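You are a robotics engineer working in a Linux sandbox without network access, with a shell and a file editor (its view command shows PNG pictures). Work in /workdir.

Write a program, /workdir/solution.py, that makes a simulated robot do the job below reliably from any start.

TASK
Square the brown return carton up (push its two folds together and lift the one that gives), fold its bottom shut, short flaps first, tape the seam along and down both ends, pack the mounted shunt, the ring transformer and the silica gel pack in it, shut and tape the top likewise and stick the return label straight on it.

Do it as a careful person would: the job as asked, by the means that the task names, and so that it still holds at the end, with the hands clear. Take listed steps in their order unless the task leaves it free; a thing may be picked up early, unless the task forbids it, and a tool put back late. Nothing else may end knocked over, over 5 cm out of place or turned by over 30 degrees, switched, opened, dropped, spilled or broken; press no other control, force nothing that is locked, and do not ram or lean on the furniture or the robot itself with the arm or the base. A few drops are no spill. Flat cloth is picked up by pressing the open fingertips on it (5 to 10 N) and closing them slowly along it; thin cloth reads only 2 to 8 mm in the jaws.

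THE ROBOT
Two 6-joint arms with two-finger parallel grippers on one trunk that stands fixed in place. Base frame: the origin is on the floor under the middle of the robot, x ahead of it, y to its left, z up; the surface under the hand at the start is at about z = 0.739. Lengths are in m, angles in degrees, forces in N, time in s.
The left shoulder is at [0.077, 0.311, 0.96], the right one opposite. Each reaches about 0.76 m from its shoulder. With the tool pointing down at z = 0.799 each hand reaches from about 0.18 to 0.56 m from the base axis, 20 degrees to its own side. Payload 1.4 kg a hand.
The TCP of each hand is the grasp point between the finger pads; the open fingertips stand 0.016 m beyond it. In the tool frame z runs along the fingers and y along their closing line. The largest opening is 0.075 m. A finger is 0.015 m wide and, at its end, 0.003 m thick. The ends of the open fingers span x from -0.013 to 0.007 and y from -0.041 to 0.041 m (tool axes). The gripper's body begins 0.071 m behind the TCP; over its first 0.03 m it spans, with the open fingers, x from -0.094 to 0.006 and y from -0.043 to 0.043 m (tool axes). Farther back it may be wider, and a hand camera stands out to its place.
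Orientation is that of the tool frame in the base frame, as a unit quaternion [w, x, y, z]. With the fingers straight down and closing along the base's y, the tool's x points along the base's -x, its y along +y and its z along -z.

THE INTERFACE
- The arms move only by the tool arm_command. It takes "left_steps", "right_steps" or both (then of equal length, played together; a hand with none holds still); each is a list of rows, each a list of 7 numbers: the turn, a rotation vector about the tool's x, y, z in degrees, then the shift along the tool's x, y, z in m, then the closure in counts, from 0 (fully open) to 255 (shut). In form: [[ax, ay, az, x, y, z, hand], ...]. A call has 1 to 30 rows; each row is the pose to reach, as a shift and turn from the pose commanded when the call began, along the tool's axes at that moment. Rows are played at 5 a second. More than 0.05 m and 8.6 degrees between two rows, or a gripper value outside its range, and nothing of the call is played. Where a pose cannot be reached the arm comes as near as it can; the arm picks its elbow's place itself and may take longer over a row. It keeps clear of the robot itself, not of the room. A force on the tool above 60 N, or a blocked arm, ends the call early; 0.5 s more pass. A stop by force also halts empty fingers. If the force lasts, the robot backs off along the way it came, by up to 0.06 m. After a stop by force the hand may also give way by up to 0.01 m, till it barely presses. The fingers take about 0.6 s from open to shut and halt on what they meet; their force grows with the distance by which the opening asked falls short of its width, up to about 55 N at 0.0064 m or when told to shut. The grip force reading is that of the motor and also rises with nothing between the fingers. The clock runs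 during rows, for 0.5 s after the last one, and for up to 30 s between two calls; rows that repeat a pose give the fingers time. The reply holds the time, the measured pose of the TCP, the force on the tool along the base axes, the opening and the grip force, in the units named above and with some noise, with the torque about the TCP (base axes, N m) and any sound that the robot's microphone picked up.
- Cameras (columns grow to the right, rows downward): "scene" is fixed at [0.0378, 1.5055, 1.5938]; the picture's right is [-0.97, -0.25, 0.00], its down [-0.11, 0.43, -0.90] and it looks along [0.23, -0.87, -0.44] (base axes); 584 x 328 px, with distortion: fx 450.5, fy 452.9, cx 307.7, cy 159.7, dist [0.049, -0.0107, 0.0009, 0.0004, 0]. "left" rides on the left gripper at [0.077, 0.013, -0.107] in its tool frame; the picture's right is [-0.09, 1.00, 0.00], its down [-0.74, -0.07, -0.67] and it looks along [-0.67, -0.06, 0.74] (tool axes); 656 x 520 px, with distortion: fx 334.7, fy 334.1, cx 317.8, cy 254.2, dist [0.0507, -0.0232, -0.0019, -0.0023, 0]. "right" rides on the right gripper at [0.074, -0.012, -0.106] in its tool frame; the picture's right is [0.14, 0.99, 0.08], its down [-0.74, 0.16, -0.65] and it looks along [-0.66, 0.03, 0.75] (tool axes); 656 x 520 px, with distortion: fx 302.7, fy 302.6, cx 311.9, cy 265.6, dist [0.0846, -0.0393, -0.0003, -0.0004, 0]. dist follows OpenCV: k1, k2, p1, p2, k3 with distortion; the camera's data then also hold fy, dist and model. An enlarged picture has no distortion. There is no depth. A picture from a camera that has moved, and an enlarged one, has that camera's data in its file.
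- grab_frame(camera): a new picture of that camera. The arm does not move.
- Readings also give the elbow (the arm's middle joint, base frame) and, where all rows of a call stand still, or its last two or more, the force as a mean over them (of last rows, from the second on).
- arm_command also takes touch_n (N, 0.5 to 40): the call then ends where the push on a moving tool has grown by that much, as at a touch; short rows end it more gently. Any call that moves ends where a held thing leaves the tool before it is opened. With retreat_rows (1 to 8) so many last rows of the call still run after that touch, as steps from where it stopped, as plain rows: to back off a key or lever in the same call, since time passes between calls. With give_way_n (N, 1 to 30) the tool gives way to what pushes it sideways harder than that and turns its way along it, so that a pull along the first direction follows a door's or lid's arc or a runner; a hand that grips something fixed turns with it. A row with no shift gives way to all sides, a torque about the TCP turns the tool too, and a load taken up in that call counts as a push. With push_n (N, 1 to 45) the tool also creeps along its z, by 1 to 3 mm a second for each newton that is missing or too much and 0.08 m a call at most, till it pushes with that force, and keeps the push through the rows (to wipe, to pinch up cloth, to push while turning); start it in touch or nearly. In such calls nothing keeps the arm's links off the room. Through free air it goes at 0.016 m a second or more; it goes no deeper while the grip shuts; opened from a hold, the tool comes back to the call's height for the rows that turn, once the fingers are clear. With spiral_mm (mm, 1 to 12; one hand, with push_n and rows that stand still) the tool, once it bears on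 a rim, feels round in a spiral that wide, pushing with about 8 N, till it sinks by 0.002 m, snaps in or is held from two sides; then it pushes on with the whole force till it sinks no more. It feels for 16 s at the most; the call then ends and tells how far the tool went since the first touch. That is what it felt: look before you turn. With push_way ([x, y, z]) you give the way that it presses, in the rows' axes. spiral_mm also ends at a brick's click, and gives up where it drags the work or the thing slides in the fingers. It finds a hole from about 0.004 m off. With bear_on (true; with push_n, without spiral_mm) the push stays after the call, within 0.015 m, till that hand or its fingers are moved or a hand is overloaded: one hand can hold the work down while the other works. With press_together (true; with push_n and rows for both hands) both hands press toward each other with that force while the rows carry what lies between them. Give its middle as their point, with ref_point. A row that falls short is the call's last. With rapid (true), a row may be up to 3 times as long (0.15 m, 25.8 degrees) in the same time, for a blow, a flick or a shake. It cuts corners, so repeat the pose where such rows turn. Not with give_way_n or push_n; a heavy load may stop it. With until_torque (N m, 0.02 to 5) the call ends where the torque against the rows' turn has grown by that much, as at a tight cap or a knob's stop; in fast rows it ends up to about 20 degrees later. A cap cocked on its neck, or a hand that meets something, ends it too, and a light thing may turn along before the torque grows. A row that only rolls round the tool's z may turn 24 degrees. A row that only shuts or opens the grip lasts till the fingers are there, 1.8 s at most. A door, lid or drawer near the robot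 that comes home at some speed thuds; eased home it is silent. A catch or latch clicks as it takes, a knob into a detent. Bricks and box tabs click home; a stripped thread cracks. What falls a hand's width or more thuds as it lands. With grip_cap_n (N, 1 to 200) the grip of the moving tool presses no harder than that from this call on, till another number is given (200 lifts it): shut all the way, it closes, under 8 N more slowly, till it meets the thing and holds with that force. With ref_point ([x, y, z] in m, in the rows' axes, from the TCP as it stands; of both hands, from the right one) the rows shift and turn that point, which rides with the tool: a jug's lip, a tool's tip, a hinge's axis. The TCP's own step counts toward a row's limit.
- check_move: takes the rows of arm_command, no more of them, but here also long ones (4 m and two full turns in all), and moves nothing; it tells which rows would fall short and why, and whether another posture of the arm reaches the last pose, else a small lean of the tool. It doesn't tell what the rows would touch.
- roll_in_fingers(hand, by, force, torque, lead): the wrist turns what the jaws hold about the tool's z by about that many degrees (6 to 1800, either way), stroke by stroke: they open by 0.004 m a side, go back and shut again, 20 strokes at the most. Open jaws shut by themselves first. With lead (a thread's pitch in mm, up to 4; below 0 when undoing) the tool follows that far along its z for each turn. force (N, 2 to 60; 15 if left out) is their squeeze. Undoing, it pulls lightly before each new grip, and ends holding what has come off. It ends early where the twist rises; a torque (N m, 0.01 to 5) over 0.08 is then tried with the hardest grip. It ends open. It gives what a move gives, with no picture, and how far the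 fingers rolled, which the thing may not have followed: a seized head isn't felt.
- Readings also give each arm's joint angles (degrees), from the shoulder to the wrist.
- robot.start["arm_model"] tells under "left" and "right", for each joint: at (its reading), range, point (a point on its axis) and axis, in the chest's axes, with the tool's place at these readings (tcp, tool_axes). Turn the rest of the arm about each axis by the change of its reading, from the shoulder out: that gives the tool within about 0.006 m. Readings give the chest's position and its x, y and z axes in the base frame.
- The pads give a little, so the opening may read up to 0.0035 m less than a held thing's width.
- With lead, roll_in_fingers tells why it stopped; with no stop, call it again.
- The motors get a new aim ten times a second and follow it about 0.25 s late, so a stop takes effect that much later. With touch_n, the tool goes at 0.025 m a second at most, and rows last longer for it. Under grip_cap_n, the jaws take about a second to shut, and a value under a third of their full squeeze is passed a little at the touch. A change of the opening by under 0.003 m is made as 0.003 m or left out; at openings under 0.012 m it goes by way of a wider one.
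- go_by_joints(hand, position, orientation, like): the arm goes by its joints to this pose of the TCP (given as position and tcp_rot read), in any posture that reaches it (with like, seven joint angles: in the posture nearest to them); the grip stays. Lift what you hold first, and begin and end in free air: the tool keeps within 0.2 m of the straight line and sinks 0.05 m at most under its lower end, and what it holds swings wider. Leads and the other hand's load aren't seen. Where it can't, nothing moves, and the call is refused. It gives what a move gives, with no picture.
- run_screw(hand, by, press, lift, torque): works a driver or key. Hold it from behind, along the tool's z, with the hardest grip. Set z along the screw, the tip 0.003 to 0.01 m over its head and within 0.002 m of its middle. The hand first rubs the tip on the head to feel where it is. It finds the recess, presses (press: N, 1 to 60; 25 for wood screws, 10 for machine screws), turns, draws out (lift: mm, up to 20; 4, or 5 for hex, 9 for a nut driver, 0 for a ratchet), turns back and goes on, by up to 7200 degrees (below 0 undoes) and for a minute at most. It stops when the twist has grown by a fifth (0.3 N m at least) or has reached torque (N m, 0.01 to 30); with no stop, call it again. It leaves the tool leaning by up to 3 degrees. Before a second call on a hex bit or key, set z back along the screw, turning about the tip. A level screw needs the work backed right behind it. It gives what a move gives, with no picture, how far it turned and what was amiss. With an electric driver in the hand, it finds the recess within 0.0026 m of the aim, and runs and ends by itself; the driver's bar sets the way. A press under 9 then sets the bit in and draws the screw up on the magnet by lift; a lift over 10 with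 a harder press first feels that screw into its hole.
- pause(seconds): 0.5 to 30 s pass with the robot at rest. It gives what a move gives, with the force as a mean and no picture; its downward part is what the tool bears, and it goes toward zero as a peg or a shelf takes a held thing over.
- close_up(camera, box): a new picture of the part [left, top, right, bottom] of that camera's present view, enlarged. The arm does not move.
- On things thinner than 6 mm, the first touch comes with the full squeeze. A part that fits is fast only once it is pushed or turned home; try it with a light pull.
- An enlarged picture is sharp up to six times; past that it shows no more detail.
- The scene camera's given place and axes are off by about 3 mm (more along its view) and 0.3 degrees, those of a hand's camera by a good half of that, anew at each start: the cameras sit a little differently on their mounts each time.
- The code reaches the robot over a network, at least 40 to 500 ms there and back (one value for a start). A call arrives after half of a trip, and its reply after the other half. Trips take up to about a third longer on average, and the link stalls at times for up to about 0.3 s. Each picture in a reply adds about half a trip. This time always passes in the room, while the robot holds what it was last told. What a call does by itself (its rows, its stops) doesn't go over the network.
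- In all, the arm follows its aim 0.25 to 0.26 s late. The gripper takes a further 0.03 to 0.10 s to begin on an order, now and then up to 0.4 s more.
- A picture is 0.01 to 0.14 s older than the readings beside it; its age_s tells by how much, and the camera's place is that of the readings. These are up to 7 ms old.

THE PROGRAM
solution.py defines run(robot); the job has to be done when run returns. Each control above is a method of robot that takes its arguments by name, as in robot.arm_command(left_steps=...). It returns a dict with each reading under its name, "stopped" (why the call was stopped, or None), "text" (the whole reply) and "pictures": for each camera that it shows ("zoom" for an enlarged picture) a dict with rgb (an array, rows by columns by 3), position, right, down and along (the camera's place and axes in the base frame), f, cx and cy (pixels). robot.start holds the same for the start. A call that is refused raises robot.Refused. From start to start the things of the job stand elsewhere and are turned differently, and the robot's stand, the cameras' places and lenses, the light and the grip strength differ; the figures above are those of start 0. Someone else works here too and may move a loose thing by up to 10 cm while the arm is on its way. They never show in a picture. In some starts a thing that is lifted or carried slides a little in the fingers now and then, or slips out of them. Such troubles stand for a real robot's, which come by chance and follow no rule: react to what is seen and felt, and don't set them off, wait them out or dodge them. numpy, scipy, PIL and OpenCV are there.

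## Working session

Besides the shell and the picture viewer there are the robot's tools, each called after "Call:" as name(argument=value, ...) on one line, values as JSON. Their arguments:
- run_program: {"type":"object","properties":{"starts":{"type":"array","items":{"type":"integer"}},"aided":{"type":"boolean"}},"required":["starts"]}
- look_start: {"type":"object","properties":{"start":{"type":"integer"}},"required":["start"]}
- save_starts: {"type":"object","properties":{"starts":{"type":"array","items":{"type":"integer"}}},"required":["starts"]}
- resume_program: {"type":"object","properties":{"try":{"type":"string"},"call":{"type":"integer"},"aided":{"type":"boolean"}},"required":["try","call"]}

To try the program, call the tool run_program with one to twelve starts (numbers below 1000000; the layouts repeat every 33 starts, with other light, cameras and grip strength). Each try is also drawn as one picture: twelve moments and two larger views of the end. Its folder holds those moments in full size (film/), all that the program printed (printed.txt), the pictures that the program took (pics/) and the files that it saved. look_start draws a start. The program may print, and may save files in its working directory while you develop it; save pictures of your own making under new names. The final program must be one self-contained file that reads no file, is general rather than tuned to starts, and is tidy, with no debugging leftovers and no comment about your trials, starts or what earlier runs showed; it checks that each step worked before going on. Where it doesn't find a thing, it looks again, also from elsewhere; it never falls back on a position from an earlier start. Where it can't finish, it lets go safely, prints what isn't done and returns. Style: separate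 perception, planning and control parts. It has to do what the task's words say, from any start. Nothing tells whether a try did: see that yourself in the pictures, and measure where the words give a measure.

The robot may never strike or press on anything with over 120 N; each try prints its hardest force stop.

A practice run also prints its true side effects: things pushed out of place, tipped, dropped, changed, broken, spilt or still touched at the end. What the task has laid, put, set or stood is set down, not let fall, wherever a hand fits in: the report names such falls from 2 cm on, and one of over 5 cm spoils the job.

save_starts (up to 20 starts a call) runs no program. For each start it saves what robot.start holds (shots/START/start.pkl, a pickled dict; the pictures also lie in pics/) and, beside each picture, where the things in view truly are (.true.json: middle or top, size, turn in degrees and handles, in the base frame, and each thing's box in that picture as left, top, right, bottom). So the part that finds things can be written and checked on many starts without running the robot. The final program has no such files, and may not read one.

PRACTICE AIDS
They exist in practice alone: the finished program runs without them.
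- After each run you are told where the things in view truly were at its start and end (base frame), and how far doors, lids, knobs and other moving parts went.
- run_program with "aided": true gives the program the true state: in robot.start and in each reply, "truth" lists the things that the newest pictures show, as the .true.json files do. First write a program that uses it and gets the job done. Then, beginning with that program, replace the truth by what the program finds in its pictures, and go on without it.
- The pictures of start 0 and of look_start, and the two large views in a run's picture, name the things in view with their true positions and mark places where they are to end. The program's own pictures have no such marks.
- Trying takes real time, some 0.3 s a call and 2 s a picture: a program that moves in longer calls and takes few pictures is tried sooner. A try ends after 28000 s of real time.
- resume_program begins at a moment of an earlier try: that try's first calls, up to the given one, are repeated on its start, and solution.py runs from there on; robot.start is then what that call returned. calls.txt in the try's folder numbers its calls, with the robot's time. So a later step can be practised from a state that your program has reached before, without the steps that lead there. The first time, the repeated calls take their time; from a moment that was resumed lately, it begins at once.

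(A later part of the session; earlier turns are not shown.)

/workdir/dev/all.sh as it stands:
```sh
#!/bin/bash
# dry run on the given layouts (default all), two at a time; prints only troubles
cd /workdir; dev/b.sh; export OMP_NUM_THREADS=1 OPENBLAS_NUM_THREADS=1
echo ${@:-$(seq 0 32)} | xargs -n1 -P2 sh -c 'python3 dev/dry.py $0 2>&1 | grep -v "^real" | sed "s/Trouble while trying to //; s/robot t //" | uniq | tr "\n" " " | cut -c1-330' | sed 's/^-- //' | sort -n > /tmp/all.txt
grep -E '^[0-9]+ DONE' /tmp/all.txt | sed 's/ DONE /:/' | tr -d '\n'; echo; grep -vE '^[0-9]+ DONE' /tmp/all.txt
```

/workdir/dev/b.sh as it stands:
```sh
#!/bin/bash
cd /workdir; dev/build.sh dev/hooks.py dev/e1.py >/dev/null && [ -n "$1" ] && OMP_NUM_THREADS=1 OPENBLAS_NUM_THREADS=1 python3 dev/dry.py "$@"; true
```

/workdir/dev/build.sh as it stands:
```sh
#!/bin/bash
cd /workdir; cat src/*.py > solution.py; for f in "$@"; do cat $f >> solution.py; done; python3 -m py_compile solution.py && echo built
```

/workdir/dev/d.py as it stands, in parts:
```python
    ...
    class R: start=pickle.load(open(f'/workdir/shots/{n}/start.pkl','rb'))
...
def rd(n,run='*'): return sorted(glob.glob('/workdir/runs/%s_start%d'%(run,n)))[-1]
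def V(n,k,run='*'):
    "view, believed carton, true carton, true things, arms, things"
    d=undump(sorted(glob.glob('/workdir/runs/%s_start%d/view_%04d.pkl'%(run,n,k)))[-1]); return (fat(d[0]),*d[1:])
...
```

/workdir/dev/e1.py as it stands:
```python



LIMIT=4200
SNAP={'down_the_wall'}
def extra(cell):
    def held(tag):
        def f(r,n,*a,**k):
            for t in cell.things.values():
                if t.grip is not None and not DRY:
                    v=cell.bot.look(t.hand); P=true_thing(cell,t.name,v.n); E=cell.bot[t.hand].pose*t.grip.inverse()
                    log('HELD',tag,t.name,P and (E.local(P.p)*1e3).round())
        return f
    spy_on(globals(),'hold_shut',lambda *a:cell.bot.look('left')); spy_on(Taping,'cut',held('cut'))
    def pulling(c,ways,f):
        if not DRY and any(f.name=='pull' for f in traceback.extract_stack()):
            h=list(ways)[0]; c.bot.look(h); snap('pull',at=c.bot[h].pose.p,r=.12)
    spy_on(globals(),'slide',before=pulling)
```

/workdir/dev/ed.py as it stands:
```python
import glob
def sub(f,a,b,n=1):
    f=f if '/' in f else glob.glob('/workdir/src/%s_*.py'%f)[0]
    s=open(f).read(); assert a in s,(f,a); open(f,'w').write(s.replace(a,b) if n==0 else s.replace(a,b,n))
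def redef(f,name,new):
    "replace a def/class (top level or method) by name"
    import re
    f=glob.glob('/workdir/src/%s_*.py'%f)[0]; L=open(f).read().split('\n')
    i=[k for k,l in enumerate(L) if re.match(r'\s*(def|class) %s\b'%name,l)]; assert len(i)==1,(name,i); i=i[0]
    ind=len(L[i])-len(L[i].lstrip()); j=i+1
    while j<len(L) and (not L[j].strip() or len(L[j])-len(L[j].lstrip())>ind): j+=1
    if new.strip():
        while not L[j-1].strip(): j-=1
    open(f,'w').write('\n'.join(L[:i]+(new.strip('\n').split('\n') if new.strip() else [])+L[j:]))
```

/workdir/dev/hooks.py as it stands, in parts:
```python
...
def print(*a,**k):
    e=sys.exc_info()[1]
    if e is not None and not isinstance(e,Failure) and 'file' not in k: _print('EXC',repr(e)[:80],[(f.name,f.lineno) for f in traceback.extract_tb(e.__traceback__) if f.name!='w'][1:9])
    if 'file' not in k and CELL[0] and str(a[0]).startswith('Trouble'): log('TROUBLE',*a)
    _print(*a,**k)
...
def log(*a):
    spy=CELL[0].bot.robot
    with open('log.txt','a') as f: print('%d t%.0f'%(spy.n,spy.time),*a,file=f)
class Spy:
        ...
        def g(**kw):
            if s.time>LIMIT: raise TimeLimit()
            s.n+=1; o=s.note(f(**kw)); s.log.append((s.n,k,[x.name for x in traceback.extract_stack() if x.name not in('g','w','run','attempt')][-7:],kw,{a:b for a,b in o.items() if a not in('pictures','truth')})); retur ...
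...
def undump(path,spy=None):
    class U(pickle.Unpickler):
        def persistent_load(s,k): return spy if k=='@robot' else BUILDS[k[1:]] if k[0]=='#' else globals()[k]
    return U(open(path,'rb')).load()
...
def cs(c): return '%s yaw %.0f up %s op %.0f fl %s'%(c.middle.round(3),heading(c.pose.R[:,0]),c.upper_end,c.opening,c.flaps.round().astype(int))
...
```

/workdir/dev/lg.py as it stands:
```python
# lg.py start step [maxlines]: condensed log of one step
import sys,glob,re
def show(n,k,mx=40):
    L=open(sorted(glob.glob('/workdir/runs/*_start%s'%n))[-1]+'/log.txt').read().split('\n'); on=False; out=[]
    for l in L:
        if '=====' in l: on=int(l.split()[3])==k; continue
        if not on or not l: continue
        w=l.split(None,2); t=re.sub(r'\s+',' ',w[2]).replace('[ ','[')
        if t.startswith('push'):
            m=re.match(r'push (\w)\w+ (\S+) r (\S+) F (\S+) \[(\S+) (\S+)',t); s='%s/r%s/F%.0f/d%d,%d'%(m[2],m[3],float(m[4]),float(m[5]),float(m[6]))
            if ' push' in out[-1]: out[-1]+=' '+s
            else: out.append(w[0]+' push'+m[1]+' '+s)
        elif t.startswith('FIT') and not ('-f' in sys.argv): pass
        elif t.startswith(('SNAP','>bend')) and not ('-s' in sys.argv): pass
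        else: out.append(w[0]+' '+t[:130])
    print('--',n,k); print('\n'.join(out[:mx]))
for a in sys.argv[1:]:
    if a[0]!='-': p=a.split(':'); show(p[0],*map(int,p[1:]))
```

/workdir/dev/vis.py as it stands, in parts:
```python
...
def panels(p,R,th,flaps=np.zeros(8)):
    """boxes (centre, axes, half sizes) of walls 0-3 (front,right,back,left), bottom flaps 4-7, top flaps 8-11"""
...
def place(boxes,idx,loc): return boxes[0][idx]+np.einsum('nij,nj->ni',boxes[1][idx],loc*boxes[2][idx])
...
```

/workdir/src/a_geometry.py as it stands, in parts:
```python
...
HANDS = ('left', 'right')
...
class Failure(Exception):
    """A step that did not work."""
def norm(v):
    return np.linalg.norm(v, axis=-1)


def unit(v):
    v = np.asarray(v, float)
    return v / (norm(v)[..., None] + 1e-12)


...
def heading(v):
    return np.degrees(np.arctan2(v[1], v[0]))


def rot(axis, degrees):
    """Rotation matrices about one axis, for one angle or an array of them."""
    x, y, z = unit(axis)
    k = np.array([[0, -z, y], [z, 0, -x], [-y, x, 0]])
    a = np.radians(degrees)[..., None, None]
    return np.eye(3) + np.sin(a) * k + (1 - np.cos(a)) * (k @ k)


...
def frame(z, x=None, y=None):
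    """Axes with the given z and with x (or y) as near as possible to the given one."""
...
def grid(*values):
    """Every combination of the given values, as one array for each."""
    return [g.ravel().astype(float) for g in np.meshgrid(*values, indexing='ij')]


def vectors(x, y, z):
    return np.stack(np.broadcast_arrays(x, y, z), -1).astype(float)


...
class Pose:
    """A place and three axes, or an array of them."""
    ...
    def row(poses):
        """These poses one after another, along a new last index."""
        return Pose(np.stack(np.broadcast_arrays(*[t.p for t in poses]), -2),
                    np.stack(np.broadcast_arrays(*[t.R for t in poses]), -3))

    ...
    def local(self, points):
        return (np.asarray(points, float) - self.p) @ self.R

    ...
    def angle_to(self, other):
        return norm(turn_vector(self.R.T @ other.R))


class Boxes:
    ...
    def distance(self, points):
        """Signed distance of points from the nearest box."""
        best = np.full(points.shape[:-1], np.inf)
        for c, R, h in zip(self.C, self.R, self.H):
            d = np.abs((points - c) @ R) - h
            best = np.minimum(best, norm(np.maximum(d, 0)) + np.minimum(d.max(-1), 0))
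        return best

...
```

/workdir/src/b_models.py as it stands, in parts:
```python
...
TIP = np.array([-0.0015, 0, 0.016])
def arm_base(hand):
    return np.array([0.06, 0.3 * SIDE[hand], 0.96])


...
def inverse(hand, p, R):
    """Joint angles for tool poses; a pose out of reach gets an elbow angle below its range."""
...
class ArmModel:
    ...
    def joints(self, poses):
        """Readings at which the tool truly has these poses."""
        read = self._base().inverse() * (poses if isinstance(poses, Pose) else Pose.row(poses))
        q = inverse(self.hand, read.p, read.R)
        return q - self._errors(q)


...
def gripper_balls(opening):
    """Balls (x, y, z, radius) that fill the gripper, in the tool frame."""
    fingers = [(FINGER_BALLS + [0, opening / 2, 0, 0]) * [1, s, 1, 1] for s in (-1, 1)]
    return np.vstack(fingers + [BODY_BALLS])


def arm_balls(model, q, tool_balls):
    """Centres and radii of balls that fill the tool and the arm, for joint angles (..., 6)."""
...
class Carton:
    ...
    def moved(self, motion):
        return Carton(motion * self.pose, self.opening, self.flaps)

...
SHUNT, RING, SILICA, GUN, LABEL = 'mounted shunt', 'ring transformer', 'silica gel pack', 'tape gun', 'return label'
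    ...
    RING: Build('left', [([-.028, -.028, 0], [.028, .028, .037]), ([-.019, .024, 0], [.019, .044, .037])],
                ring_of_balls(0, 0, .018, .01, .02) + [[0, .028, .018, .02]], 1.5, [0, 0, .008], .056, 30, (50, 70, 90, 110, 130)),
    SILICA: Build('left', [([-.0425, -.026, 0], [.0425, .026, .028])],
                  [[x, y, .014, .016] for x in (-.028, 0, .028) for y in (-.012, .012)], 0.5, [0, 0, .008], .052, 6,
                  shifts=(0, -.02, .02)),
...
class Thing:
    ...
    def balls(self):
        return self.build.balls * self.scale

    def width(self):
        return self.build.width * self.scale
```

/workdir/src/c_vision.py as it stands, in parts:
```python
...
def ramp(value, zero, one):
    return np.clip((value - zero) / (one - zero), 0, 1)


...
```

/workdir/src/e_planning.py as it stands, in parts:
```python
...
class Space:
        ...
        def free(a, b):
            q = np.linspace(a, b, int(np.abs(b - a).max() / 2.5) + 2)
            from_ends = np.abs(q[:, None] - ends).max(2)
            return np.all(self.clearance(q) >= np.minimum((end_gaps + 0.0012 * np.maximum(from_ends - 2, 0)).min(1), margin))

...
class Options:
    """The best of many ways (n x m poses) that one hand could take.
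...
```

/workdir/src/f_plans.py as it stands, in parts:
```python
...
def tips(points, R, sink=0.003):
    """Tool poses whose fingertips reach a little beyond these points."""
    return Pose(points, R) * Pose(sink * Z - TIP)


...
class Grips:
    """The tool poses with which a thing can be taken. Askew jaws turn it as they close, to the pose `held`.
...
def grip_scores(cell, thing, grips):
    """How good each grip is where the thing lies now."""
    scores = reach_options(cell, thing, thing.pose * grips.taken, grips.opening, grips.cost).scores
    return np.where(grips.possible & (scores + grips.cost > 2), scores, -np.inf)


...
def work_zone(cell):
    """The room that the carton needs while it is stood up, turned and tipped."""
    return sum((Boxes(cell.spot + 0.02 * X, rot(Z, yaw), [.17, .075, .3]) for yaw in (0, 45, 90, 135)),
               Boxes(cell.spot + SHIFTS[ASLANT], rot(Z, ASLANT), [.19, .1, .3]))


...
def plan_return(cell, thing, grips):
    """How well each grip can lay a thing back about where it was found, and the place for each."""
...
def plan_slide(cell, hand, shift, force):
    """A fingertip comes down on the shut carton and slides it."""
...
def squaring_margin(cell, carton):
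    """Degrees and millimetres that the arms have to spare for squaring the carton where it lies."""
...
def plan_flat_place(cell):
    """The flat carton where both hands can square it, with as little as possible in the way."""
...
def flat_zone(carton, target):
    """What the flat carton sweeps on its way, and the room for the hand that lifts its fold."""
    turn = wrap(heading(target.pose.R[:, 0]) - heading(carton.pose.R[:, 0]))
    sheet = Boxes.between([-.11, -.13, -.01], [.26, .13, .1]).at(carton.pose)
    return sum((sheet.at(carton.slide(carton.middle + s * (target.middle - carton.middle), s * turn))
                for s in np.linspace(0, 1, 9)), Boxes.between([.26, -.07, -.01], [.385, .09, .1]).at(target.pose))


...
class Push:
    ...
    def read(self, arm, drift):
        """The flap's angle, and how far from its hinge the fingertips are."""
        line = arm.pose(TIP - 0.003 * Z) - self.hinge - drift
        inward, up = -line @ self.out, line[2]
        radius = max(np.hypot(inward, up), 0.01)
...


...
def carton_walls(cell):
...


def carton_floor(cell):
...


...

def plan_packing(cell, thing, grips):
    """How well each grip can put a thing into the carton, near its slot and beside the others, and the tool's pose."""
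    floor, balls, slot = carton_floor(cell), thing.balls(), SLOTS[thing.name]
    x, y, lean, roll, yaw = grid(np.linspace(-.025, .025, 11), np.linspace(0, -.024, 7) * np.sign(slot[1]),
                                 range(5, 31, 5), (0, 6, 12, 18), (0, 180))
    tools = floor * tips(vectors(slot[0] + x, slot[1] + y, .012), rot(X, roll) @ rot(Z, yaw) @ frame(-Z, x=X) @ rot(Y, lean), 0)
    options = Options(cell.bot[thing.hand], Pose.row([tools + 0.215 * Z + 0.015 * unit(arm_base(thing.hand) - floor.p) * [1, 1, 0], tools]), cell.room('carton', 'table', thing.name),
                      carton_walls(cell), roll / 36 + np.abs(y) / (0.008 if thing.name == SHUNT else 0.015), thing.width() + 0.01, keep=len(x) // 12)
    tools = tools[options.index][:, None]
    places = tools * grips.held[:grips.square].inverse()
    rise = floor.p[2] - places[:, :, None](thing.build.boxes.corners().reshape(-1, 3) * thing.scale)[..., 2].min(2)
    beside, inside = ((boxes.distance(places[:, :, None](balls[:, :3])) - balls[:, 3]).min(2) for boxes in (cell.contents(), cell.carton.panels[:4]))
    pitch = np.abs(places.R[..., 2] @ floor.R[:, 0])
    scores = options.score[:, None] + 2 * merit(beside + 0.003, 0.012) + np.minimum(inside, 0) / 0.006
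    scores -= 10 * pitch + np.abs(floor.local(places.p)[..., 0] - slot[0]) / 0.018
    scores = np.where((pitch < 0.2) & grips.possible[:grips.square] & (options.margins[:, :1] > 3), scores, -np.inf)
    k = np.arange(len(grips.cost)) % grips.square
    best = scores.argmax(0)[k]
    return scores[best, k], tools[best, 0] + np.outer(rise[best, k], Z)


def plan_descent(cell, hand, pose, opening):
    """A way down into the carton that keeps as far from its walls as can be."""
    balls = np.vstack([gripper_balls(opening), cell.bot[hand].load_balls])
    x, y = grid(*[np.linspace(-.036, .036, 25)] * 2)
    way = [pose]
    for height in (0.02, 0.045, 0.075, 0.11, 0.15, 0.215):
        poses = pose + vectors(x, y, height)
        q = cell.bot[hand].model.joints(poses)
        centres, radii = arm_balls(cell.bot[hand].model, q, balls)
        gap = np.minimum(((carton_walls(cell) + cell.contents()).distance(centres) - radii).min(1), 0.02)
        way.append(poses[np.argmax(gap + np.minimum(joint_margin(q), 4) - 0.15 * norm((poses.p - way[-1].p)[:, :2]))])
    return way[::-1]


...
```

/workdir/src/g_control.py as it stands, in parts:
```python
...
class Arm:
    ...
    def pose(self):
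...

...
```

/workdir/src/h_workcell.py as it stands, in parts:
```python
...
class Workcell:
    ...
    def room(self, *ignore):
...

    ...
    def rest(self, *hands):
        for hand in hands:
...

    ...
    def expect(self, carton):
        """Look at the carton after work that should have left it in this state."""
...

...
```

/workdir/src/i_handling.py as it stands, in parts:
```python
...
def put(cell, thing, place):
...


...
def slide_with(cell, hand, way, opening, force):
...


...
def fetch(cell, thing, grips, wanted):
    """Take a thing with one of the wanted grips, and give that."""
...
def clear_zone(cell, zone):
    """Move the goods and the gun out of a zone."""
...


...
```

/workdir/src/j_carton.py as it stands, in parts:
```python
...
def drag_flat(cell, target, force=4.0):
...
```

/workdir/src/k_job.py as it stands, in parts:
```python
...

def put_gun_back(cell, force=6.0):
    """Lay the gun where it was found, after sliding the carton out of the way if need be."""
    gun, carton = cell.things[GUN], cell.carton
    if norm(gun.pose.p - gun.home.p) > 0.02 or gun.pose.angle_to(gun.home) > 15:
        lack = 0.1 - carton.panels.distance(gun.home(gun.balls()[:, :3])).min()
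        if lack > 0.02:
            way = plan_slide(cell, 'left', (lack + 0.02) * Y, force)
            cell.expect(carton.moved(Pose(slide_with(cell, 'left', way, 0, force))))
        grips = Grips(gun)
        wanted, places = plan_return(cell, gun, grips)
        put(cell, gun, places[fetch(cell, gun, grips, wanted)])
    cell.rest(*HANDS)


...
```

```bash
cd /workdir && cat > /tmp/e.py <<'EOF'
exec(open('/workdir/dev/ed.py').read())
redef('j','lay_flat_ready','''
def lay_flat_ready(cell):
    """Make room, and slide the flat carton to where both hands can square it."""
    target = plan_flat_place(cell)
    for _ in range(5):
        carton = cell.carton
        ready = norm(carton.middle - target.middle) < 0.025 and carton.pose.angle_to(target.pose) < 10 and squaring_margin(cell, carton) > 5
        clear_zone(cell, flat_zone(carton, carton if ready else target) + work_zone(cell))
        if ready:
            return
        drag_flat(cell, target)
    raise Failure('the flat carton does not slide into place')
''')
EOF
python3 /tmp/e.py; for n in 0 5 9 21 24 26; do grep PACK /tmp/dry/$n/log.txt | tr -s ' ' | cut -d' ' -f4- | sed -E 's/([0-9]{2})\.[0-9]+/\1/g'; done; for n in 71 77 90 92; do grep "PACK\|leant\|STOP" runs/068_start$n/log.txt | tr -s ' ' | cut -d' ' -f1,3- | sed -E 's/([0-9]{2})\.[0-9]+/\1/g' | cut -c1-120 | head -6; done
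```

```text
[-15. 28 5.562] z [-0.174 0.304 -0.937] tilt 18 beside 1000 gaps [59. 24. 23. 21. 13. 10. 5.] m 24
[ 70. -10 4.478] z [ 0.5 0.091 -0.861] tilt 6 beside -2 gaps [54. 19. 14. 14. -1. -3. -3.] m 4
[-15. -18 2.718] z [-0.259 0.101 -0.961] tilt 6 beside -1 gaps [ 60. 30. 17. 16. 12. -5. -10.] m 6
[-15. 28 5.562] z [-0.174 0.304 -0.937] tilt 18 beside 1000 gaps [59. 24. 23. 21. 13. 10. 5.] m 21
[75. 15 12 ] z [ 0.5 0.268 -0.824] tilt 18 beside -1 gaps [65. 21. 12. 12. 9. 2. 3.] m 12
[-15. -18 2.718] z [-0.342 0.098 -0.935] tilt 6 beside -9 gaps [ 50. 28. 16. 16. 10. -8. -10.] m 4
[-15. 28 5.562] z [-0.174 0.304 -0.937] tilt 18 beside 1000 gaps [59. 24. 23. 21. 13. 10. 5.] m 21
[75. 2.391 8.906] z [ 0.5 0.18 -0.847] tilt 12 beside 1 gaps [66. 22. 13. 13. 7. 2. 1.] m 12
[-15. -18 2.718] z [-0.342 0.098 -0.935] tilt 6 beside -5 gaps [ 50. 28. 16. 16. 9. -6. -10.] m 4
[-15. 28 5.562] z [-0.174 0.304 -0.937] tilt 18 beside 1000 gaps [59. 24. 23. 21. 13. 10. 5.] m 21
[70. 2.391 8.202] z [ 0.5 0.18 -0.847] tilt 12 beside -2 gaps [64. 20. 13. 13. 7. 1. 1.] m 13
[-15. -18 2.718] z [-0.342 0.098 -0.935] tilt 6 beside -0 gaps [ 51. 28. 16. 16. 9. -5. -10.] m 4
[-15. 28 5.562] z [-0.174 0.304 -0.937] tilt 18 beside 1000 gaps [60. 24. 23. 21. 14. 10. 5.] m 24
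[ 75. -10 2.927] z [ 0.5 0.091 -0.861] tilt 6 beside -2 gaps [52. 19. 13. 13. -1. -3. -3.] m 4
[-20. -18 2.718] z [-0.423 0.095 -0.901] tilt 6 beside -1 gaps [ 61. 24. 16. 16. 5. -5. -10.] m 6
[-15. 28 5.562] z [-0.174 0.304 -0.937] tilt 18 beside 1000 gaps [59. 24. 23. 21. 13. 10. 5.] m 26
[75. 2.391 8.906] z [ 0.5 0.18 -0.847] tilt 12 beside -2 gaps [66. 22. 13. 13. 7. -0. 1.] m 14
[-15. -18 2.718] z [-0.342 0.098 -0.935] tilt 6 beside -15 gaps [ 52. 28. 16. 16. 9. -9. -10.] m 4
511 PACK [-20. 40 5.775] z [-0.174 0.304 -0.937] tilt 18 beside 1000 gaps [60. 25. 17. 14. 11. 7. 2.] m 20
538 PACK [70. -2.793 4.148] z [ 0.5 0.091 -0.861] tilt 6 beside 22 gaps [46. 19. 13. 13. 2. 1. 5.] m 4
541 NOTE the left forearm leant on something, up to 5 N 
542 NOTE the left forearm leant on something, up to 10 N 
543 NOTE the left forearm leant on something, up to 11 N 
544 NOTE the left forearm leant on something, up to 14 N 
439 PACK [-30. 36 5.554] z [-0.259 0.298 -0.919] tilt 18 beside 1000 gaps [62. 28. 20. 18. 18. 9. 5.] m 20
463 PACK [70. -2.827 3.979] z [ 0.5 0.091 -0.861] tilt 6 beside 9 gaps [54. 20. 14. 14. 5. 2. 6.] m 4
466 NOTE the left forearm leant on something, up to 6 N 
467 NOTE the left forearm leant on something, up to 8 N 
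468 NOTE the left forearm leant on something, up to 10 N 
469 NOTE the left forearm leant on something, up to 13 N 
543 PACK [-30. 40 5.941] z [-0.259 0.298 -0.919] tilt 18 beside 1000 gaps [62. 26. 17. 16. 16. 8. 2.] m 22
549 NOTE the left forearm leant on something, up to 5 N 
550 NOTE the left forearm leant on something, up to 5 N 
551 NOTE the left forearm leant on something, up to 6 N 
568 PACK [70. -2.81 2.883] z [ 0.5 0.091 -0.861] tilt 6 beside 15 gaps [61. 20. 14. 14. 7. 5. 5.] m 5
572 NOTE the left forearm leant on something, up to 6 N 
468 PACK [-30. 36 5.643] z [-0.259 0.298 -0.919] tilt 18 beside 1000 gaps [59. 22. 18. 17. 17. 9. 5.] m 23
473 NOTE the left forearm leant on something, up to 4 N 
474 NOTE the left forearm leant on something, up to 4 N 
498 PACK [70. -2.808 4.425] z [ 0.5 0.091 -0.861] tilt 6 beside 11 gaps [58. 19. 14. 14. 4. 3. 5.] m 4
501 NOTE the left forearm leant on something, up to 6 N 
502 NOTE the left forearm leant on something, up to 9 N 
```

```bash
cd /workdir && cat > /tmp/e.py <<'EOF'
exec(open('/workdir/dev/ed.py').read())
sub('f','''    """How well each grip can put a thing into the carton, near its slot and beside the others, and the tool's pose."""''','''    """How well each grip can put a thing into the carton, near its slot and beside the others, and the tool's pose.

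    Where the wrist would come down on a flap, the thing is let go just above the floor."""''')
sub('f','''    x, y, lean, roll, yaw = grid(np.linspace(-.025, .025, 11), np.linspace(0, -.024, 7) * np.sign(slot[1]),
                                 range(5, 31, 5), (0, 6, 12, 18), (0, 180))
    tools = floor * tips(vectors(slot[0] + x, slot[1] + y, .012), rot(X, roll) @ rot(Z, yaw) @ frame(-Z, x=X) @ rot(Y, lean), 0)
    options = Options(cell.bot[thing.hand], Pose.row([tools + 0.215 * Z + 0.015 * unit(arm_base(thing.hand) - floor.p) * [1, 1, 0], tools]), cell.room('carton', 'table', thing.name),
                      carton_walls(cell), roll / 36 + np.abs(y) / (0.008 if thing.name == SHUNT else 0.015), thing.width() + 0.01, keep=len(x) // 12)
''','''    x, y, hover, lean, roll, yaw = grid(np.linspace(-.025, .025, 11), np.linspace(0, -.024, 7) * np.sign(slot[1]), (0, .009),
                                        range(5, 31, 5), (6, 12, 18), (0, 180))
    tools = floor * tips(vectors(slot[0] + x, slot[1] + y, thing.build.spot[2] + .006 + hover),
                         rot(X, roll) @ rot(Z, yaw) @ frame(-Z, x=X) @ rot(Y, lean), 0)
    above = tools + 0.21 * Z + 0.015 * unit(arm_base(thing.hand) - floor.p) * [1, 1, 0]
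    cost = roll / 36 + 40 * hover + np.abs(y) / (0.008 if thing.name == SHUNT else 0.015)
    options = Options(cell.bot[thing.hand], Pose.row([above, tools]), cell.room('carton', 'table', thing.name),
                      carton_walls(cell), cost, thing.width() + 0.01, keep=len(x) // 15)
''')
sub('f','''    rise = floor.p[2] - places''','''    rise = floor.p[2] + hover[options.index, None] - places''')
sub('f','0.11, 0.15, 0.215)','0.11, 0.15, 0.21)')
sub('b','1.5, [0, 0, .008], .056','1.5, [0, 0, .011], .056')
sub('b','0.5, [0, 0, .008], .052','0.5, [0, 0, .009], .052')
sub('/workdir/dev/e1.py','LIMIT=4200',"LIMIT=4200; STOP_AFTER=int(os.environ.get('STOP',99))")
EOF
python3 /tmp/e.py; cat > dev/pk.sh <<'EOF'
cd /workdir; STOP=8 dev/all.sh "$@"; for n in "$@"; do grep PACK /tmp/dry/$n/log.txt | tr -s ' ' | cut -d' ' -f4- | sed -E 's/([0-9]{2})\.[0-9]+/\1/g'; done
EOF
bash dev/pk.sh 0 5 13 15 23 26
```

```text
0:946 5:974 13:867 15:803 23:860 26:885 
[-15. 36 14] z [-0.174 0.304 -0.937] tilt 18 beside 1000 gaps [62. 23. 22. 20. 17. 10. 4.] m 23
[ 75. -10 2.927] z [ 0.174 0.103 -0.979] tilt 6 beside 8 gaps [57. 28. 15. 14. 9. -3. -4.] m 4
[-15. -6.995 2.718] z [-0.087 0.104 -0.991] tilt 6 beside -2 gaps [57. 29. 19. 16. 7. -5. 2.] m 4
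[-15. 36 14] z [-0.174 0.304 -0.937] tilt 18 beside 1000 gaps [62. 23. 22. 20. 17. 10. 4.] m 19
[75. 12 12 ] z [ 0.5 0.268 -0.824] tilt 18 beside -0 gaps [63. 22. 13. 13. 9. -0. 4.] m 13
[-15. -14 2.718] z [-0.342 0.098 -0.935] tilt 6 beside -2 gaps [47. 29. 16. 16. 6. -6. -6.] m 4
[-15. 32 14] z [-0.174 0.304 -0.937] tilt 18 beside 1000 gaps [64. 27. 24. 20. 17. 11. 6.] m 24
[ 70. -10 2.927] z [ 0.5 0.091 -0.861] tilt 6 beside 2 gaps [59. 20. 14. 14. 0. -3. -3.] m 9
[-15. -14 2.718] z [-0.342 0.098 -0.935] tilt 6 beside -1 gaps [58. 28. 16. 16. 7. -6. -6.] m 7
[-10. 48 14] z [-0.087 0.308 -0.947] tilt 18 beside 1000 gaps [62. 22. 22. 20. 12. 7. -0.] m 24
[60. 2.902 7.462] z [ 0.423 0.188 -0.887] tilt 12 beside 2 gaps [63. 24. 13. 13. 13. 2. 2.] m 19
[-19 6.226 9.029] z [ 0.087 0.207 -0.974] tilt 13 beside -0 gaps [61. 26. 19. 17. 12. 3. 6.] m 16
[-15. 32 14] z [-0.174 0.304 -0.937] tilt 18 beside 1000 gaps [64. 27. 24. 20. 17. 11. 6.] m 19
[ 80. -10 2.927] z [ 0.5 0.091 -0.861] tilt 6 beside -0 gaps [52. 20. 14. 14. 0. -4. -3.] m 4
[-15. -14 2.718] z [-0.342 0.098 -0.935] tilt 6 beside -4 gaps [47. 29. 16. 16. 6. -8. -6.] m 4
[-15. 32 14] z [-0.174 0.304 -0.937] tilt 18 beside 1000 gaps [64. 27. 24. 20. 17. 10. 7.] m 26
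[75. 12 22] z [ 0.5 0.268 -0.824] tilt 18 beside -2 gaps [73. 28. 13. 13. 12. 3. 4.] m 21
[-20. -14 2.718] z [-0.342 0.098 -0.935] tilt 6 beside -12 gaps [ 53. 29. 16. 16. 3. -13. -6.] m 4
```

```bash
cd /workdir && cat > /tmp/e.py <<'EOF'
exec(open('/workdir/dev/ed.py').read())
sub('f','''def plan_packing(''','''def raised(cell, hand, pose, height):
    """A tool pose lifted out of the carton. High up it leans away from the arm, which spares the wrist's range."""
    axis = unit(np.cross(cell.carton.middle - arm_base(hand), Z))
    return Pose(pose.p + height * Z, rot(axis, 12 * ramp(height, 0.1, 0.21)) @ pose.R)


def plan_packing(''')
sub('f','''    above = tools + 0.21 * Z + 0.015 * unit(arm_base(thing.hand) - floor.p) * [1, 1, 0]
''','''    ways = Pose.row([raised(cell, thing.hand, tools, height) for height in (0.21, 0)])
''')
sub('f','Pose.row([above, tools])','ways')
sub('f','poses = pose + vectors(x, y, height)','poses = raised(cell, hand, pose, height) + vectors(x, y, 0)')
EOF
python3 /tmp/e.py; bash dev/pk.sh 0 5 13 15 23 26
```

```text
0:944 5:972 13:867 15:801 23:855 26:892 
[-15. 36 14] z [-0.174 0.304 -0.937] tilt 18 beside 1000 gaps [68. 23. 23. 20. 17. 10. 4.] m 32
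[ 75. -10 2.927] z [ 0.174 0.103 -0.979] tilt 6 beside 8 gaps [60. 28. 16. 14. 9. -3. -4.] m 26
[-15. -6.995 2.718] z [ 0.087 0.104 -0.991] tilt 6 beside -2 gaps [60. 28. 19. 17. 8. -5. 2.] m 25
[-15. 36 14] z [-0.174 0.304 -0.937] tilt 18 beside 1000 gaps [68. 23. 23. 20. 17. 10. 4.] m 31
[75. 3.015 8.202] z [ 0.5 0.18 -0.847] tilt 12 beside 3 gaps [58. 21. 13. 13. 7. -1. 1.] m 24
[-15. -14 2.718] z [-0.342 0.098 -0.935] tilt 6 beside -2 gaps [60. 24. 16. 16. 6. -6. -6.] m 23
[-15. 32 14] z [-0.174 0.304 -0.937] tilt 18 beside 1000 gaps [69. 27. 24. 20. 17. 11. 6.] m 37
[ 70. -10 2.927] z [ 0.5 0.091 -0.861] tilt 6 beside 2 gaps [55. 20. 14. 14. 0. -3. -3.] m 28
[-15. -14 2.718] z [-0.342 0.098 -0.935] tilt 6 beside -1 gaps [60. 25. 16. 16. 7. -6. -6.] m 27
[-10. 48 14] z [-0.087 0.308 -0.947] tilt 18 beside 1000 gaps [67. 22. 22. 20. 12. 7. -0.] m 35
[60. 2.902 7.462] z [ 0.423 0.188 -0.887] tilt 12 beside 2 gaps [60. 20. 13. 13. 13. 2. 2.] m 33
[-19 -2.881 15] z [ 0.087 0.104 -0.991] tilt 8 beside 1 gaps [69. 33. 21. 16. 16. 4. 6.] m 26
[-15. 32 14] z [-0.174 0.304 -0.937] tilt 18 beside 1000 gaps [69. 27. 24. 20. 17. 11. 6.] m 35
[ 80. -10 2.927] z [ 0.5 0.091 -0.861] tilt 6 beside -0 gaps [56. 21. 14. 14. 0. -4. -3.] m 21
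[-15. -14 2.718] z [-0.342 0.098 -0.935] tilt 6 beside -4 gaps [59. 24. 16. 16. 6. -8. -6.] m 22
[-15. 32 14] z [-0.174 0.304 -0.937] tilt 18 beside 1000 gaps [69. 27. 24. 20. 17. 10. 7.] m 34
[75. 12 22] z [ 0.5 0.268 -0.824] tilt 18 beside -2 gaps [65. 25. 14. 13. 12. 3. 4.] m 35
[-20. -14 2.718] z [-0.342 0.098 -0.935] tilt 6 beside -12 gaps [ 60. 24. 16. 16. 3. -13. -6.] m 24
```

```bash
cd /workdir && cat > /tmp/t.py <<'EOF'
exec(open('/workdir/dev/d.py').read())
for n,k,name in ((0,7,RING),(13,7,RING),(5,8,SILICA),(26,8,SILICA)):
    cell=undump('/tmp/dry/%d/%d.ckpt'%(n,k))[0]; t=cell.things[name]; g=Grips(t); s,P=plan_packing(cell,t,g); f=carton_floor(cell); m=cell.bot['left'].model
    now=grip_scores(cell,t,g)
    for i in np.argsort(-s[:g.square])[[0,1,3,6,10]]:
        ce,r=arm_balls(m,m.joints([P[i]]),gripper_balls(t.width()+.01)); d=(carton_walls(cell).distance(ce)-r)[0]
        print(n,name,'%.2f'%s[i],(f.local((P[i]*g.held[i].inverse()).p)*1e3).round(),P[i].R[:,2]@f.R,'tipz %.0f'%(f.local(P[i](TIP))[2]*1e3),'gap %.0f ball %d'%(d.min()*1e3,d.argmin()))
EOF
python3 /tmp/t.py
```

```text
0 ring transformer 0.96 [ 75. -10.   3.] [ 0.5    0.091 -0.861] tipz 17 gap -3 ball 24
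0 ring transformer 0.80 [70. -1.  9.] [ 0.5    0.18  -0.847] tipz 23 gap -1 ball 24
0 ring transformer 0.09 [ 76. -11.   6.] [ 0.5    0.091 -0.861] tipz 20 gap -3 ball 24
0 ring transformer -0.11 [71. -1.  8.] [ 0.5    0.18  -0.847] tipz 22 gap -1 ball 24
0 ring transformer -0.32 [ 65. -11.   4.] [ 0.423  0.095 -0.901] tipz 18 gap -4 ball 24
13 ring transformer 0.38 [ 70. -10.   3.] [ 0.5    0.091 -0.861] tipz 17 gap -3 ball 24
13 ring transformer 0.35 [ 70. -10.   4.] [ 0.5    0.091 -0.861] tipz 19 gap -3 ball 24
13 ring transformer -0.53 [ 65. -11.   3.] [ 0.423  0.095 -0.901] tipz 17 gap -4 ball 24
13 ring transformer -0.60 [75.  3.  7.] [ 0.5    0.18  -0.847] tipz 22 gap 1 ball 48
13 ring transformer -0.86 [76.  3.  8.] [ 0.5    0.18  -0.847] tipz 22 gap 1 ball 48
5 silica gel pack -3.37 [-15. -15.   3.] [-0.342  0.098 -0.935] tipz 14 gap -6 ball 10
5 silica gel pack -3.37 [-15. -15.   3.] [-0.342  0.098 -0.935] tipz 14 gap -6 ball 10
5 silica gel pack -3.61 [-15. -15.   3.] [-0.259  0.101 -0.961] tipz 13 gap -6 ball 10
5 silica gel pack -3.75 [-15. -11.   3.] [-0.259  0.101 -0.961] tipz 13 gap -2 ball 10
5 silica gel pack -3.96 [-15. -11.   3.] [-0.174  0.103 -0.979] tipz 13 gap -2 ball 10
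26 silica gel pack -10.23 [-20. -15.   3.] [-0.342  0.098 -0.935] tipz 14 gap -6 ball 10
26 silica gel pack -10.23 [-20. -15.   3.] [-0.342  0.098 -0.935] tipz 14 gap -6 ball 10
26 silica gel pack -10.29 [-15. -15.   3.] [-0.259  0.101 -0.961] tipz 13 gap -6 ball 10
26 silica gel pack -10.50 [-15. -15.   3.] [ 0.174  0.103 -0.979] tipz 13 gap -6 ball 24
26 silica gel pack -10.67 [-15. -15.   3.] [-0.087  0.104 -0.991] tipz 12 gap -6 ball 10
```

```bash
cd /workdir && python3 - <<'EOF'
exec(open('/workdir/dev/ed.py').read())
sub('f','range(5, 31, 5), (6, 12, 18), (0, 180))','range(5, 31, 5), range(0, 25, 6), (0, 180))')
EOF
bash dev/pk.sh 0 5 13 26
```

```text
0:940 5:971 13:854 26:872 
[-30. 49 16] z [-0.259 0.393 -0.882] tilt 24 beside 1000 gaps [71. 23. 19. 18. 17. 11. 4.] m 33
[60. 2.902 7.462] z [ 0.423 0.188 -0.887] tilt 12 beside 7 gaps [63. 23. 13. 13. 13. 3. 2.] m 32
[-20. -6.995 2.718] z [ 0.087 0.104 -0.991] tilt 6 beside 7 gaps [60. 28. 19. 17. 8. -1. 2.] m 25
[-15. 48 7.321] z [-0.174 0.401 -0.9 ] tilt 24 beside 1000 gaps [62. 21. 21. 21. 11. 9. 5.] m 31
[70. 3.015 8.202] z [ 0.5 0.18 -0.847] tilt 12 beside 0 gaps [59. 23. 13. 13. 6. 1. 1.] m 24
[-15. -20. 9.] z [ 0.087 -0. -0.996] tilt 0 beside 7 gaps [61. 33. 20. 16. 14. 4. -4.] m 6
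[-15. 48 16] z [-0.174 0.401 -0.9 ] tilt 24 beside 1000 gaps [71. 24. 23. 20. 15. 9. 5.] m 37
[70. 3.015 5.822] z [ 0.5 0.18 -0.847] tilt 12 beside 4 gaps [55. 22. 13. 13. 7. 1. 1.] m 36
[-20. -6.995 2.718] z [-0.087 0.104 -0.991] tilt 6 beside 6 gaps [60. 28. 19. 17. 9. -1. 2.] m 28
[-30. 49 16] z [-0.259 0.393 -0.882] tilt 24 beside 1000 gaps [71. 23. 19. 18. 17. 11. 4.] m 35
[70. 16 13] z [ 0.5 0.268 -0.824] tilt 18 beside 8 gaps [57. 21. 13. 13. 10. 4. 4.] m 36
[-15. -20. 9.] z [ 0.087 0. -0.996] tilt 0 beside 4 gaps [61. 34. 21. 17. 12. -1. -5.] m 16
```

```bash
cd /workdir && python3 dev/lg.py 90:13:14 74:13:14; cat > /tmp/t.py <<'EOF'
exec(open('/workdir/dev/d.py').read())
for n in (90,74):
    cell=undump(rd(n)+'/13.ckpt')[0]; t=cell.things[GUN]; g=Grips(t); print(n,t.home.p,heading(t.home.R[:,0]),t.pose.p,cell.carton.middle,'label',cell.things[LABEL].pose.p)
    c0=cell.carton
    for dy in (0,.05,.1,.15,.2,1):
        cell.carton=c0.moved(Pose(dy*Y)); d=cell.carton.panels.distance(t.home(t.balls()[:,:3])).min()
        try: s,p=plan_return(cell,t,g); print(dy,'d %.3f'%d,s.max(),np.isfinite(s[:g.square]).sum())
        except Failure as e: print(dy,'d %.3f'%d,e)
EOF
python3 /tmp/t.py
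```

```text
-- 90 13
1004 PLAN slide the carton [19. 103. inf] []
1013 slid [-2.013 121.357 0. ] [array([0. , 118.84, 0. ])]
1021 CARTON [0.462 -0.043 0.801] yaw 152 up 1 op 87 fl [87 89 87 85 88 86 86 89]
1021 TROUBLE Trouble while trying to put the tape gun back: the place of the tape gun cannot be reached.
1021 >let_go
1026 CARTON [0.462 -0.043 0.801] yaw 152 up 1 op 87 fl [87 89 87 85 88 86 84 89]
1026 PLAN slide the carton [20. 104. inf] []
1035 slid [-1.202 121.913 0. ] [array([0. , 117.917, 0. ])]
1043 CARTON [0.462 -0.043 0.801] yaw 151 up 1 op 87 fl [87 89 87 85 88 86 89 89]
1043 TROUBLE Trouble while trying to put the tape gun back: the place of the tape gun cannot be reached.
1043 >let_go
1048 CARTON [0.463 -0.043 0.801] yaw 152 up 1 op 87 fl [87 89 87 85 85 86 89 89]
1048 PLAN slide the carton [19. 103. inf] []
1056 slid [-0.942 120.369 0. ] [array([0. , 117.594, 0. ])]
-- 74 13
1179 PLAN slide the carton [22. 101. inf] []
1188 slid [-6.349 119.1 0. ] [array([0. , 116.4, 0. ])]
1192 CARTON [0.524 0.047 0.805] yaw 136 up 1 op 87 fl [88 88 86 83 89 85 90 91]
1192 TROUBLE Trouble while trying to put the tape gun back: the place of the tape gun cannot be reached.
1192 >let_go
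1197 CARTON [0.525 0.045 0.805] yaw 136 up 1 op 87 fl [88 88 86 83 90 85 90 90]
1197 PLAN slide the carton [19. 104. inf] []
1206 slid [0.582 117.069 0. ] [array([0. , 120.204, 0. ])]
1210 CARTON [0.53 0.152 0.805] yaw 135 up 1 op 87 fl [88 88 86 83 92 85 88 90]
1210 >pick tape gun
1213 GLANCE tape gun [1213] [0.355 -0.274] -61 m 0.97 v 0.79 s 1.00 ERR [-4. -3.] 0.7
1218 GRIP right 0.022
1219 >put tape gun
1220 >set_down tape gun
90 [ 0.462 -0.2    0.768] 20.85587642007905 [ 0.343 -0.244  0.768] [ 0.463 -0.043  0.801] label [ 0.576 -0.339  0.814]
0 d 0.001 the place of the tape gun cannot be reached
0.05 d 0.045 4.95 9
0.1 d 0.090 4.95 9
0.15 d 0.138 4.95 9
0.2 d 0.188 4.95 9
1 d 0.986 4.95 9
74 [ 0.577 -0.088  0.771] 28.833647237463204 [ 0.358 -0.269  0.771] [ 0.526 -0.059  0.805] label [ 0.598 -0.245  0.817]
0 d 0.004 the place of the tape gun cannot be reached
0.05 d -0.001 the place of the tape gun cannot be reached
0.1 d 0.000 the place of the tape gun cannot be reached
0.15 d 0.016 2.4703376227886755 8
0.2 d 0.059 3.8499999999999996 9
1 d 0.846 3.8499999999999996 9
```

```bash
cd /workdir && cat > /tmp/e.py <<'EOF'
exec(open('/workdir/dev/ed.py').read())
redef('k','put_gun_back','''
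def clear_gun_place(cell, force=9.0):
    """Slide the carton off the place where the gun was found. Tells whether that is free."""
    def gap():
        gun = cell.things[GUN]
        return cell.carton.panels.distance(gun.home(gun.balls()[:, :3])).min()

    for _ in range(3):
        if gap() < 0.07:
            way = plan_slide(cell, 'left', (0.11 - gap()) * Y, force)
            cell.expect(cell.carton.moved(Pose(slide_with(cell, 'left', way, 0, force))))
    return gap() > 0.04


def put_gun_back(cell):
    gun = cell.things[GUN]
    if norm(gun.pose.p - gun.home.p) > 0.02 or gun.pose.angle_to(gun.home) > 15:
        if clear_gun_place(cell):
            grips = Grips(gun)
            wanted, places = plan_return(cell, gun, grips)
            put(cell, gun, places[fetch(cell, gun, grips, wanted)])
        else:
            print('The tape gun is left beside the carton, which stands in its place.')
    cell.rest(*HANDS)
''')
EOF
python3 /tmp/e.py; python3 dev/lg.py 72:2:14; cut -d' ' -f1-3 runs/068_start90/ckpts.txt | head -3;  cut -d' ' -f1-3 runs/068_start90/ckpts.txt | tail -1; cat > dev/x.py <<'EOF'

STOP_AFTER=1
EOF
dev/build.sh dev/hooks.py dev/e1.py dev/x.py
```

```text
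-- 72 2
159 PLAN stand the carton up [16. 60. inf] ['left']
159 >lead_by_flaps
164 FAIL approach the carton has moved
164 FAIL pinch the carton has moved
164 FAIL lead_by_flaps the carton has moved
164 TROUBLE Trouble while trying to fold the short bottom flaps: the carton has moved.
164 >let_go
172 CARTON [0.454 0.119 0.809] yaw -115 up None op 57 fl [0 0 0 0 0 8 0 0]
172 PLAN stand the carton up [8. 24. inf] ['left']
172 >lead_by_flaps
178 GRIP left 0.0338
196 FAIL see_carton the carton was not found
196 FAIL lead_by_flaps the carton was not found
196 TROUBLE Trouble while trying to fold the short bottom flaps: the carton was not found.
1 65 199.3
2 215 579.0
3 328 868.0
13 1004 2583.6
built
```

Call:
resume_program(try="068_start90", call=65, aided=true)

```text
start 90: the program ran to its end; ended at 370 s after 74 calls; force stops 0; side effects: none; picture: runs/069_start90/film.png
truly, at the start (base frame, m): brown return carton middle [0.417, 0.166, 0.743], turned -84.0 degrees; mounted shunt middle [0.405, 0.328, 0.756], turned 6.0 degrees; brown return carton inside top [0.368, 0.161, 0.82], turned -84.0 degrees; ring transformer middle [0.538, 0.474, 0.759], turned -177.0 degrees; silica gel pack middle [0.309, 0.492, 0.756], turned -82.0 degrees; return label middle [0.574, -0.335, 0.817], turned -84.0 degrees; brown return carton back bottom flap middle [0.339, 0.007, 0.752], turned to 0.0 degrees (shut 90.0, open 0.0); brown return carton front bottom flap middle [0.324, 0.157, 0.743], turned to 0.0 degrees (shut 90.0, open 0.0); brown return carton back wall middle [0.433, 0.017, 0.752], turned to 178.0 degrees (shut 90.0, open 0.0); brown return carton left bottom flap middle [0.324, 0.192, 0.75], turned to 0.0 degrees (shut 90.0,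 open 0.0); brown return carton left wall middle [0.414, 0.201, 0.75], turned to 2.0 degrees (shut 90.0, open 0.0); brown return carton back top flap middle [0.526, 0.027, 0.752], turned to 0.0 degrees (shut 90.0, open 0.0); red tape gun middle [0.461, -0.202, 0.771], turned 20.0 degrees; brown return carton front top flap middle [0.511, 0.176, 0.743], turned to 0.0 degrees (shut 90.0, open 0.0); brown return carton left top flap middle [0.503, 0.21, 0.75], turned to 0.0 degrees (shut 90.0, open 0.0)
truly, at the end (base frame, m): brown return carton middle [0.441, 0.173, 0.743], turned -86.0 degrees; mounted shunt middle [0.405, 0.328, 0.756], turned 6.0 degrees; ring transformer middle [0.538, 0.474, 0.759], turned -177.0 degrees; silica gel pack middle [0.309, 0.492, 0.756], turned -82.0 degrees; return label middle [0.574, -0.335, 0.817], turned -84.0 degrees; brown return carton back bottom flap middle [0.348, 0.162, 0.897], turned to 0.5 degrees (shut 90.0, open 0.0); brown return carton back wall middle [0.442, 0.169, 0.897], turned to 91.7 degrees (shut 90.0, open 0.0); brown return carton left bottom flap middle [0.344, 0.276, 0.82], turned to 0.4 degrees (shut 90.0, open 0.0); brown return carton left wall middle [0.434, 0.283, 0.82], turned to 88.3 degrees (shut 90.0, open 0.0); brown return carton right wall middle [0.449, 0.059, 0.82], turned to 88.3 degrees (shut 90.0, open 0.0); brown return carton right bottom flap middle [0.36, 0.053, 0.82], turned to -0.1 degrees (shut 90.0, open 0.0); brown return carton back top flap middle [0.535, 0.175, 0.897], turned to 0.0 degrees (shut 90.0, open 0.0); brown return carton right top flap middle [0.539, 0.066, 0.82], turned to -0.0 degrees (shut 90.0, open 0.0); brown return carton left top flap middle [0.524,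 0.289, 0.82], turned to 0.0 degrees (shut 90.0, open 0.0); red tape gun middle [0.314, -0.219, 0.771], turned -70.0 degrees; brown return carton front bottom flap middle [0.348, 0.167, 0.743], turned to -0.0 degrees (shut 90.0, open 0.0)
truly, parts that move: brown return carton back bottom flap turns from 90 (shut) to 0 (open) degrees: 0 at the start, 0 to 0.5 on the way, 0.5 at the end; brown return carton front bottom flap turns from 90 (shut) to 0 (open) degrees: 0 at the start, 0 to 0 on the way, -0 at the end; brown return carton back wall turns from 90 (shut) to 0 (open) degrees: 178 at the start, 45 to 178 on the way, 91.7 at the end; brown return carton left bottom flap turns from 90 (shut) to 0 (open) degrees: 0 at the start, 0 to 0.4 on the way, 0.4 at the end; brown return carton left wall turns from 90 (shut) to 0 (open) degrees: 2 at the start, 2 to 135 on the way, 88.3 at the end; brown return carton back top flap turns from 90 (shut) to 0 (open) degrees: 0 at the start, 0 to 0 on the way, 0 at the end; brown return carton front top flap turns from 90 (shut) to 0 (open) degrees: 0 at the start, 0 to 0 on the way, 0 at the end; brown return carton left top flap turns from 90 (shut) to 0 (open) degrees: 0 at the start, 0 to 0 on the way, 0 at the end
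RESUME (np.float64(0.10338624090193961), '/workdir/runs/068_start90/1.ckpt')
DONE
real 154 cpu 7
```

```bash
cd /workdir && python3 dev/lg.py 90:1:30 | grep -v ">\|GRIP"; cat > dev/x.py <<'EOF'

STOP_AFTER=2; RESUME={'ckpt':'/workdir/runs/068_start72/2.ckpt'}
EOF
dev/build.sh dev/hooks.py dev/e1.py dev/x.py; python3 - <<'EOF'
exec(open('/workdir/dev/d.py').read())
cell=undump(rd(72)+'/2.ckpt')[0]; c=V(72,176)[1]; print(cs(c),squaring_margin(cell,c))
EOF
```

```text
-- 90 1
65 FLATPLACE [0.416 0.166] -84 [0.45 0.18] -85
65 PARK tape gun [0.316 -0.221] -69
68 GLANCE tape gun [68] [0.465 -0.202] 20 m 0.96 v 0.88 s 1.00 ERR [5. 0.] 0.1
79 PAIR plan_drag [37. 73. inf] [36. 81. inf] gap 94
90 slid [36.425 15.384 0. ] [array([35.167, 15.34 , 0. ]), array([30.856, 14.949, 0. ])]
94 CARTON [0.428 0.091 0.746] yaw -85 up None op 2 fl [0 0 0 0 0 0 0 0]
94 PAIR plan_drag [38. 73. inf] [36. 81. inf] gap 94
104 slid [31.161 15.533 0. ] [array([29.181, 14.426, 0. ]), array([28.296, 14.352, 0. ])]
108 CARTON [0.441 0.099 0.745] yaw -85 up None op 2 fl [0 0 0 0 0 0 0 0]
117 pin [-7.5 -147.1 0.2]
121 pin [-5.4 -124.9 3. ]
138 CARTON [0.441 0.173 0.818] yaw -86 up None op 88 fl [0 0 0 0 0 0 0 0]
built
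[0.454 0.119 0.809] yaw -115 up None op 57 fl [0 0 0 0 0 8 0 0] 1.7878072118752186
```

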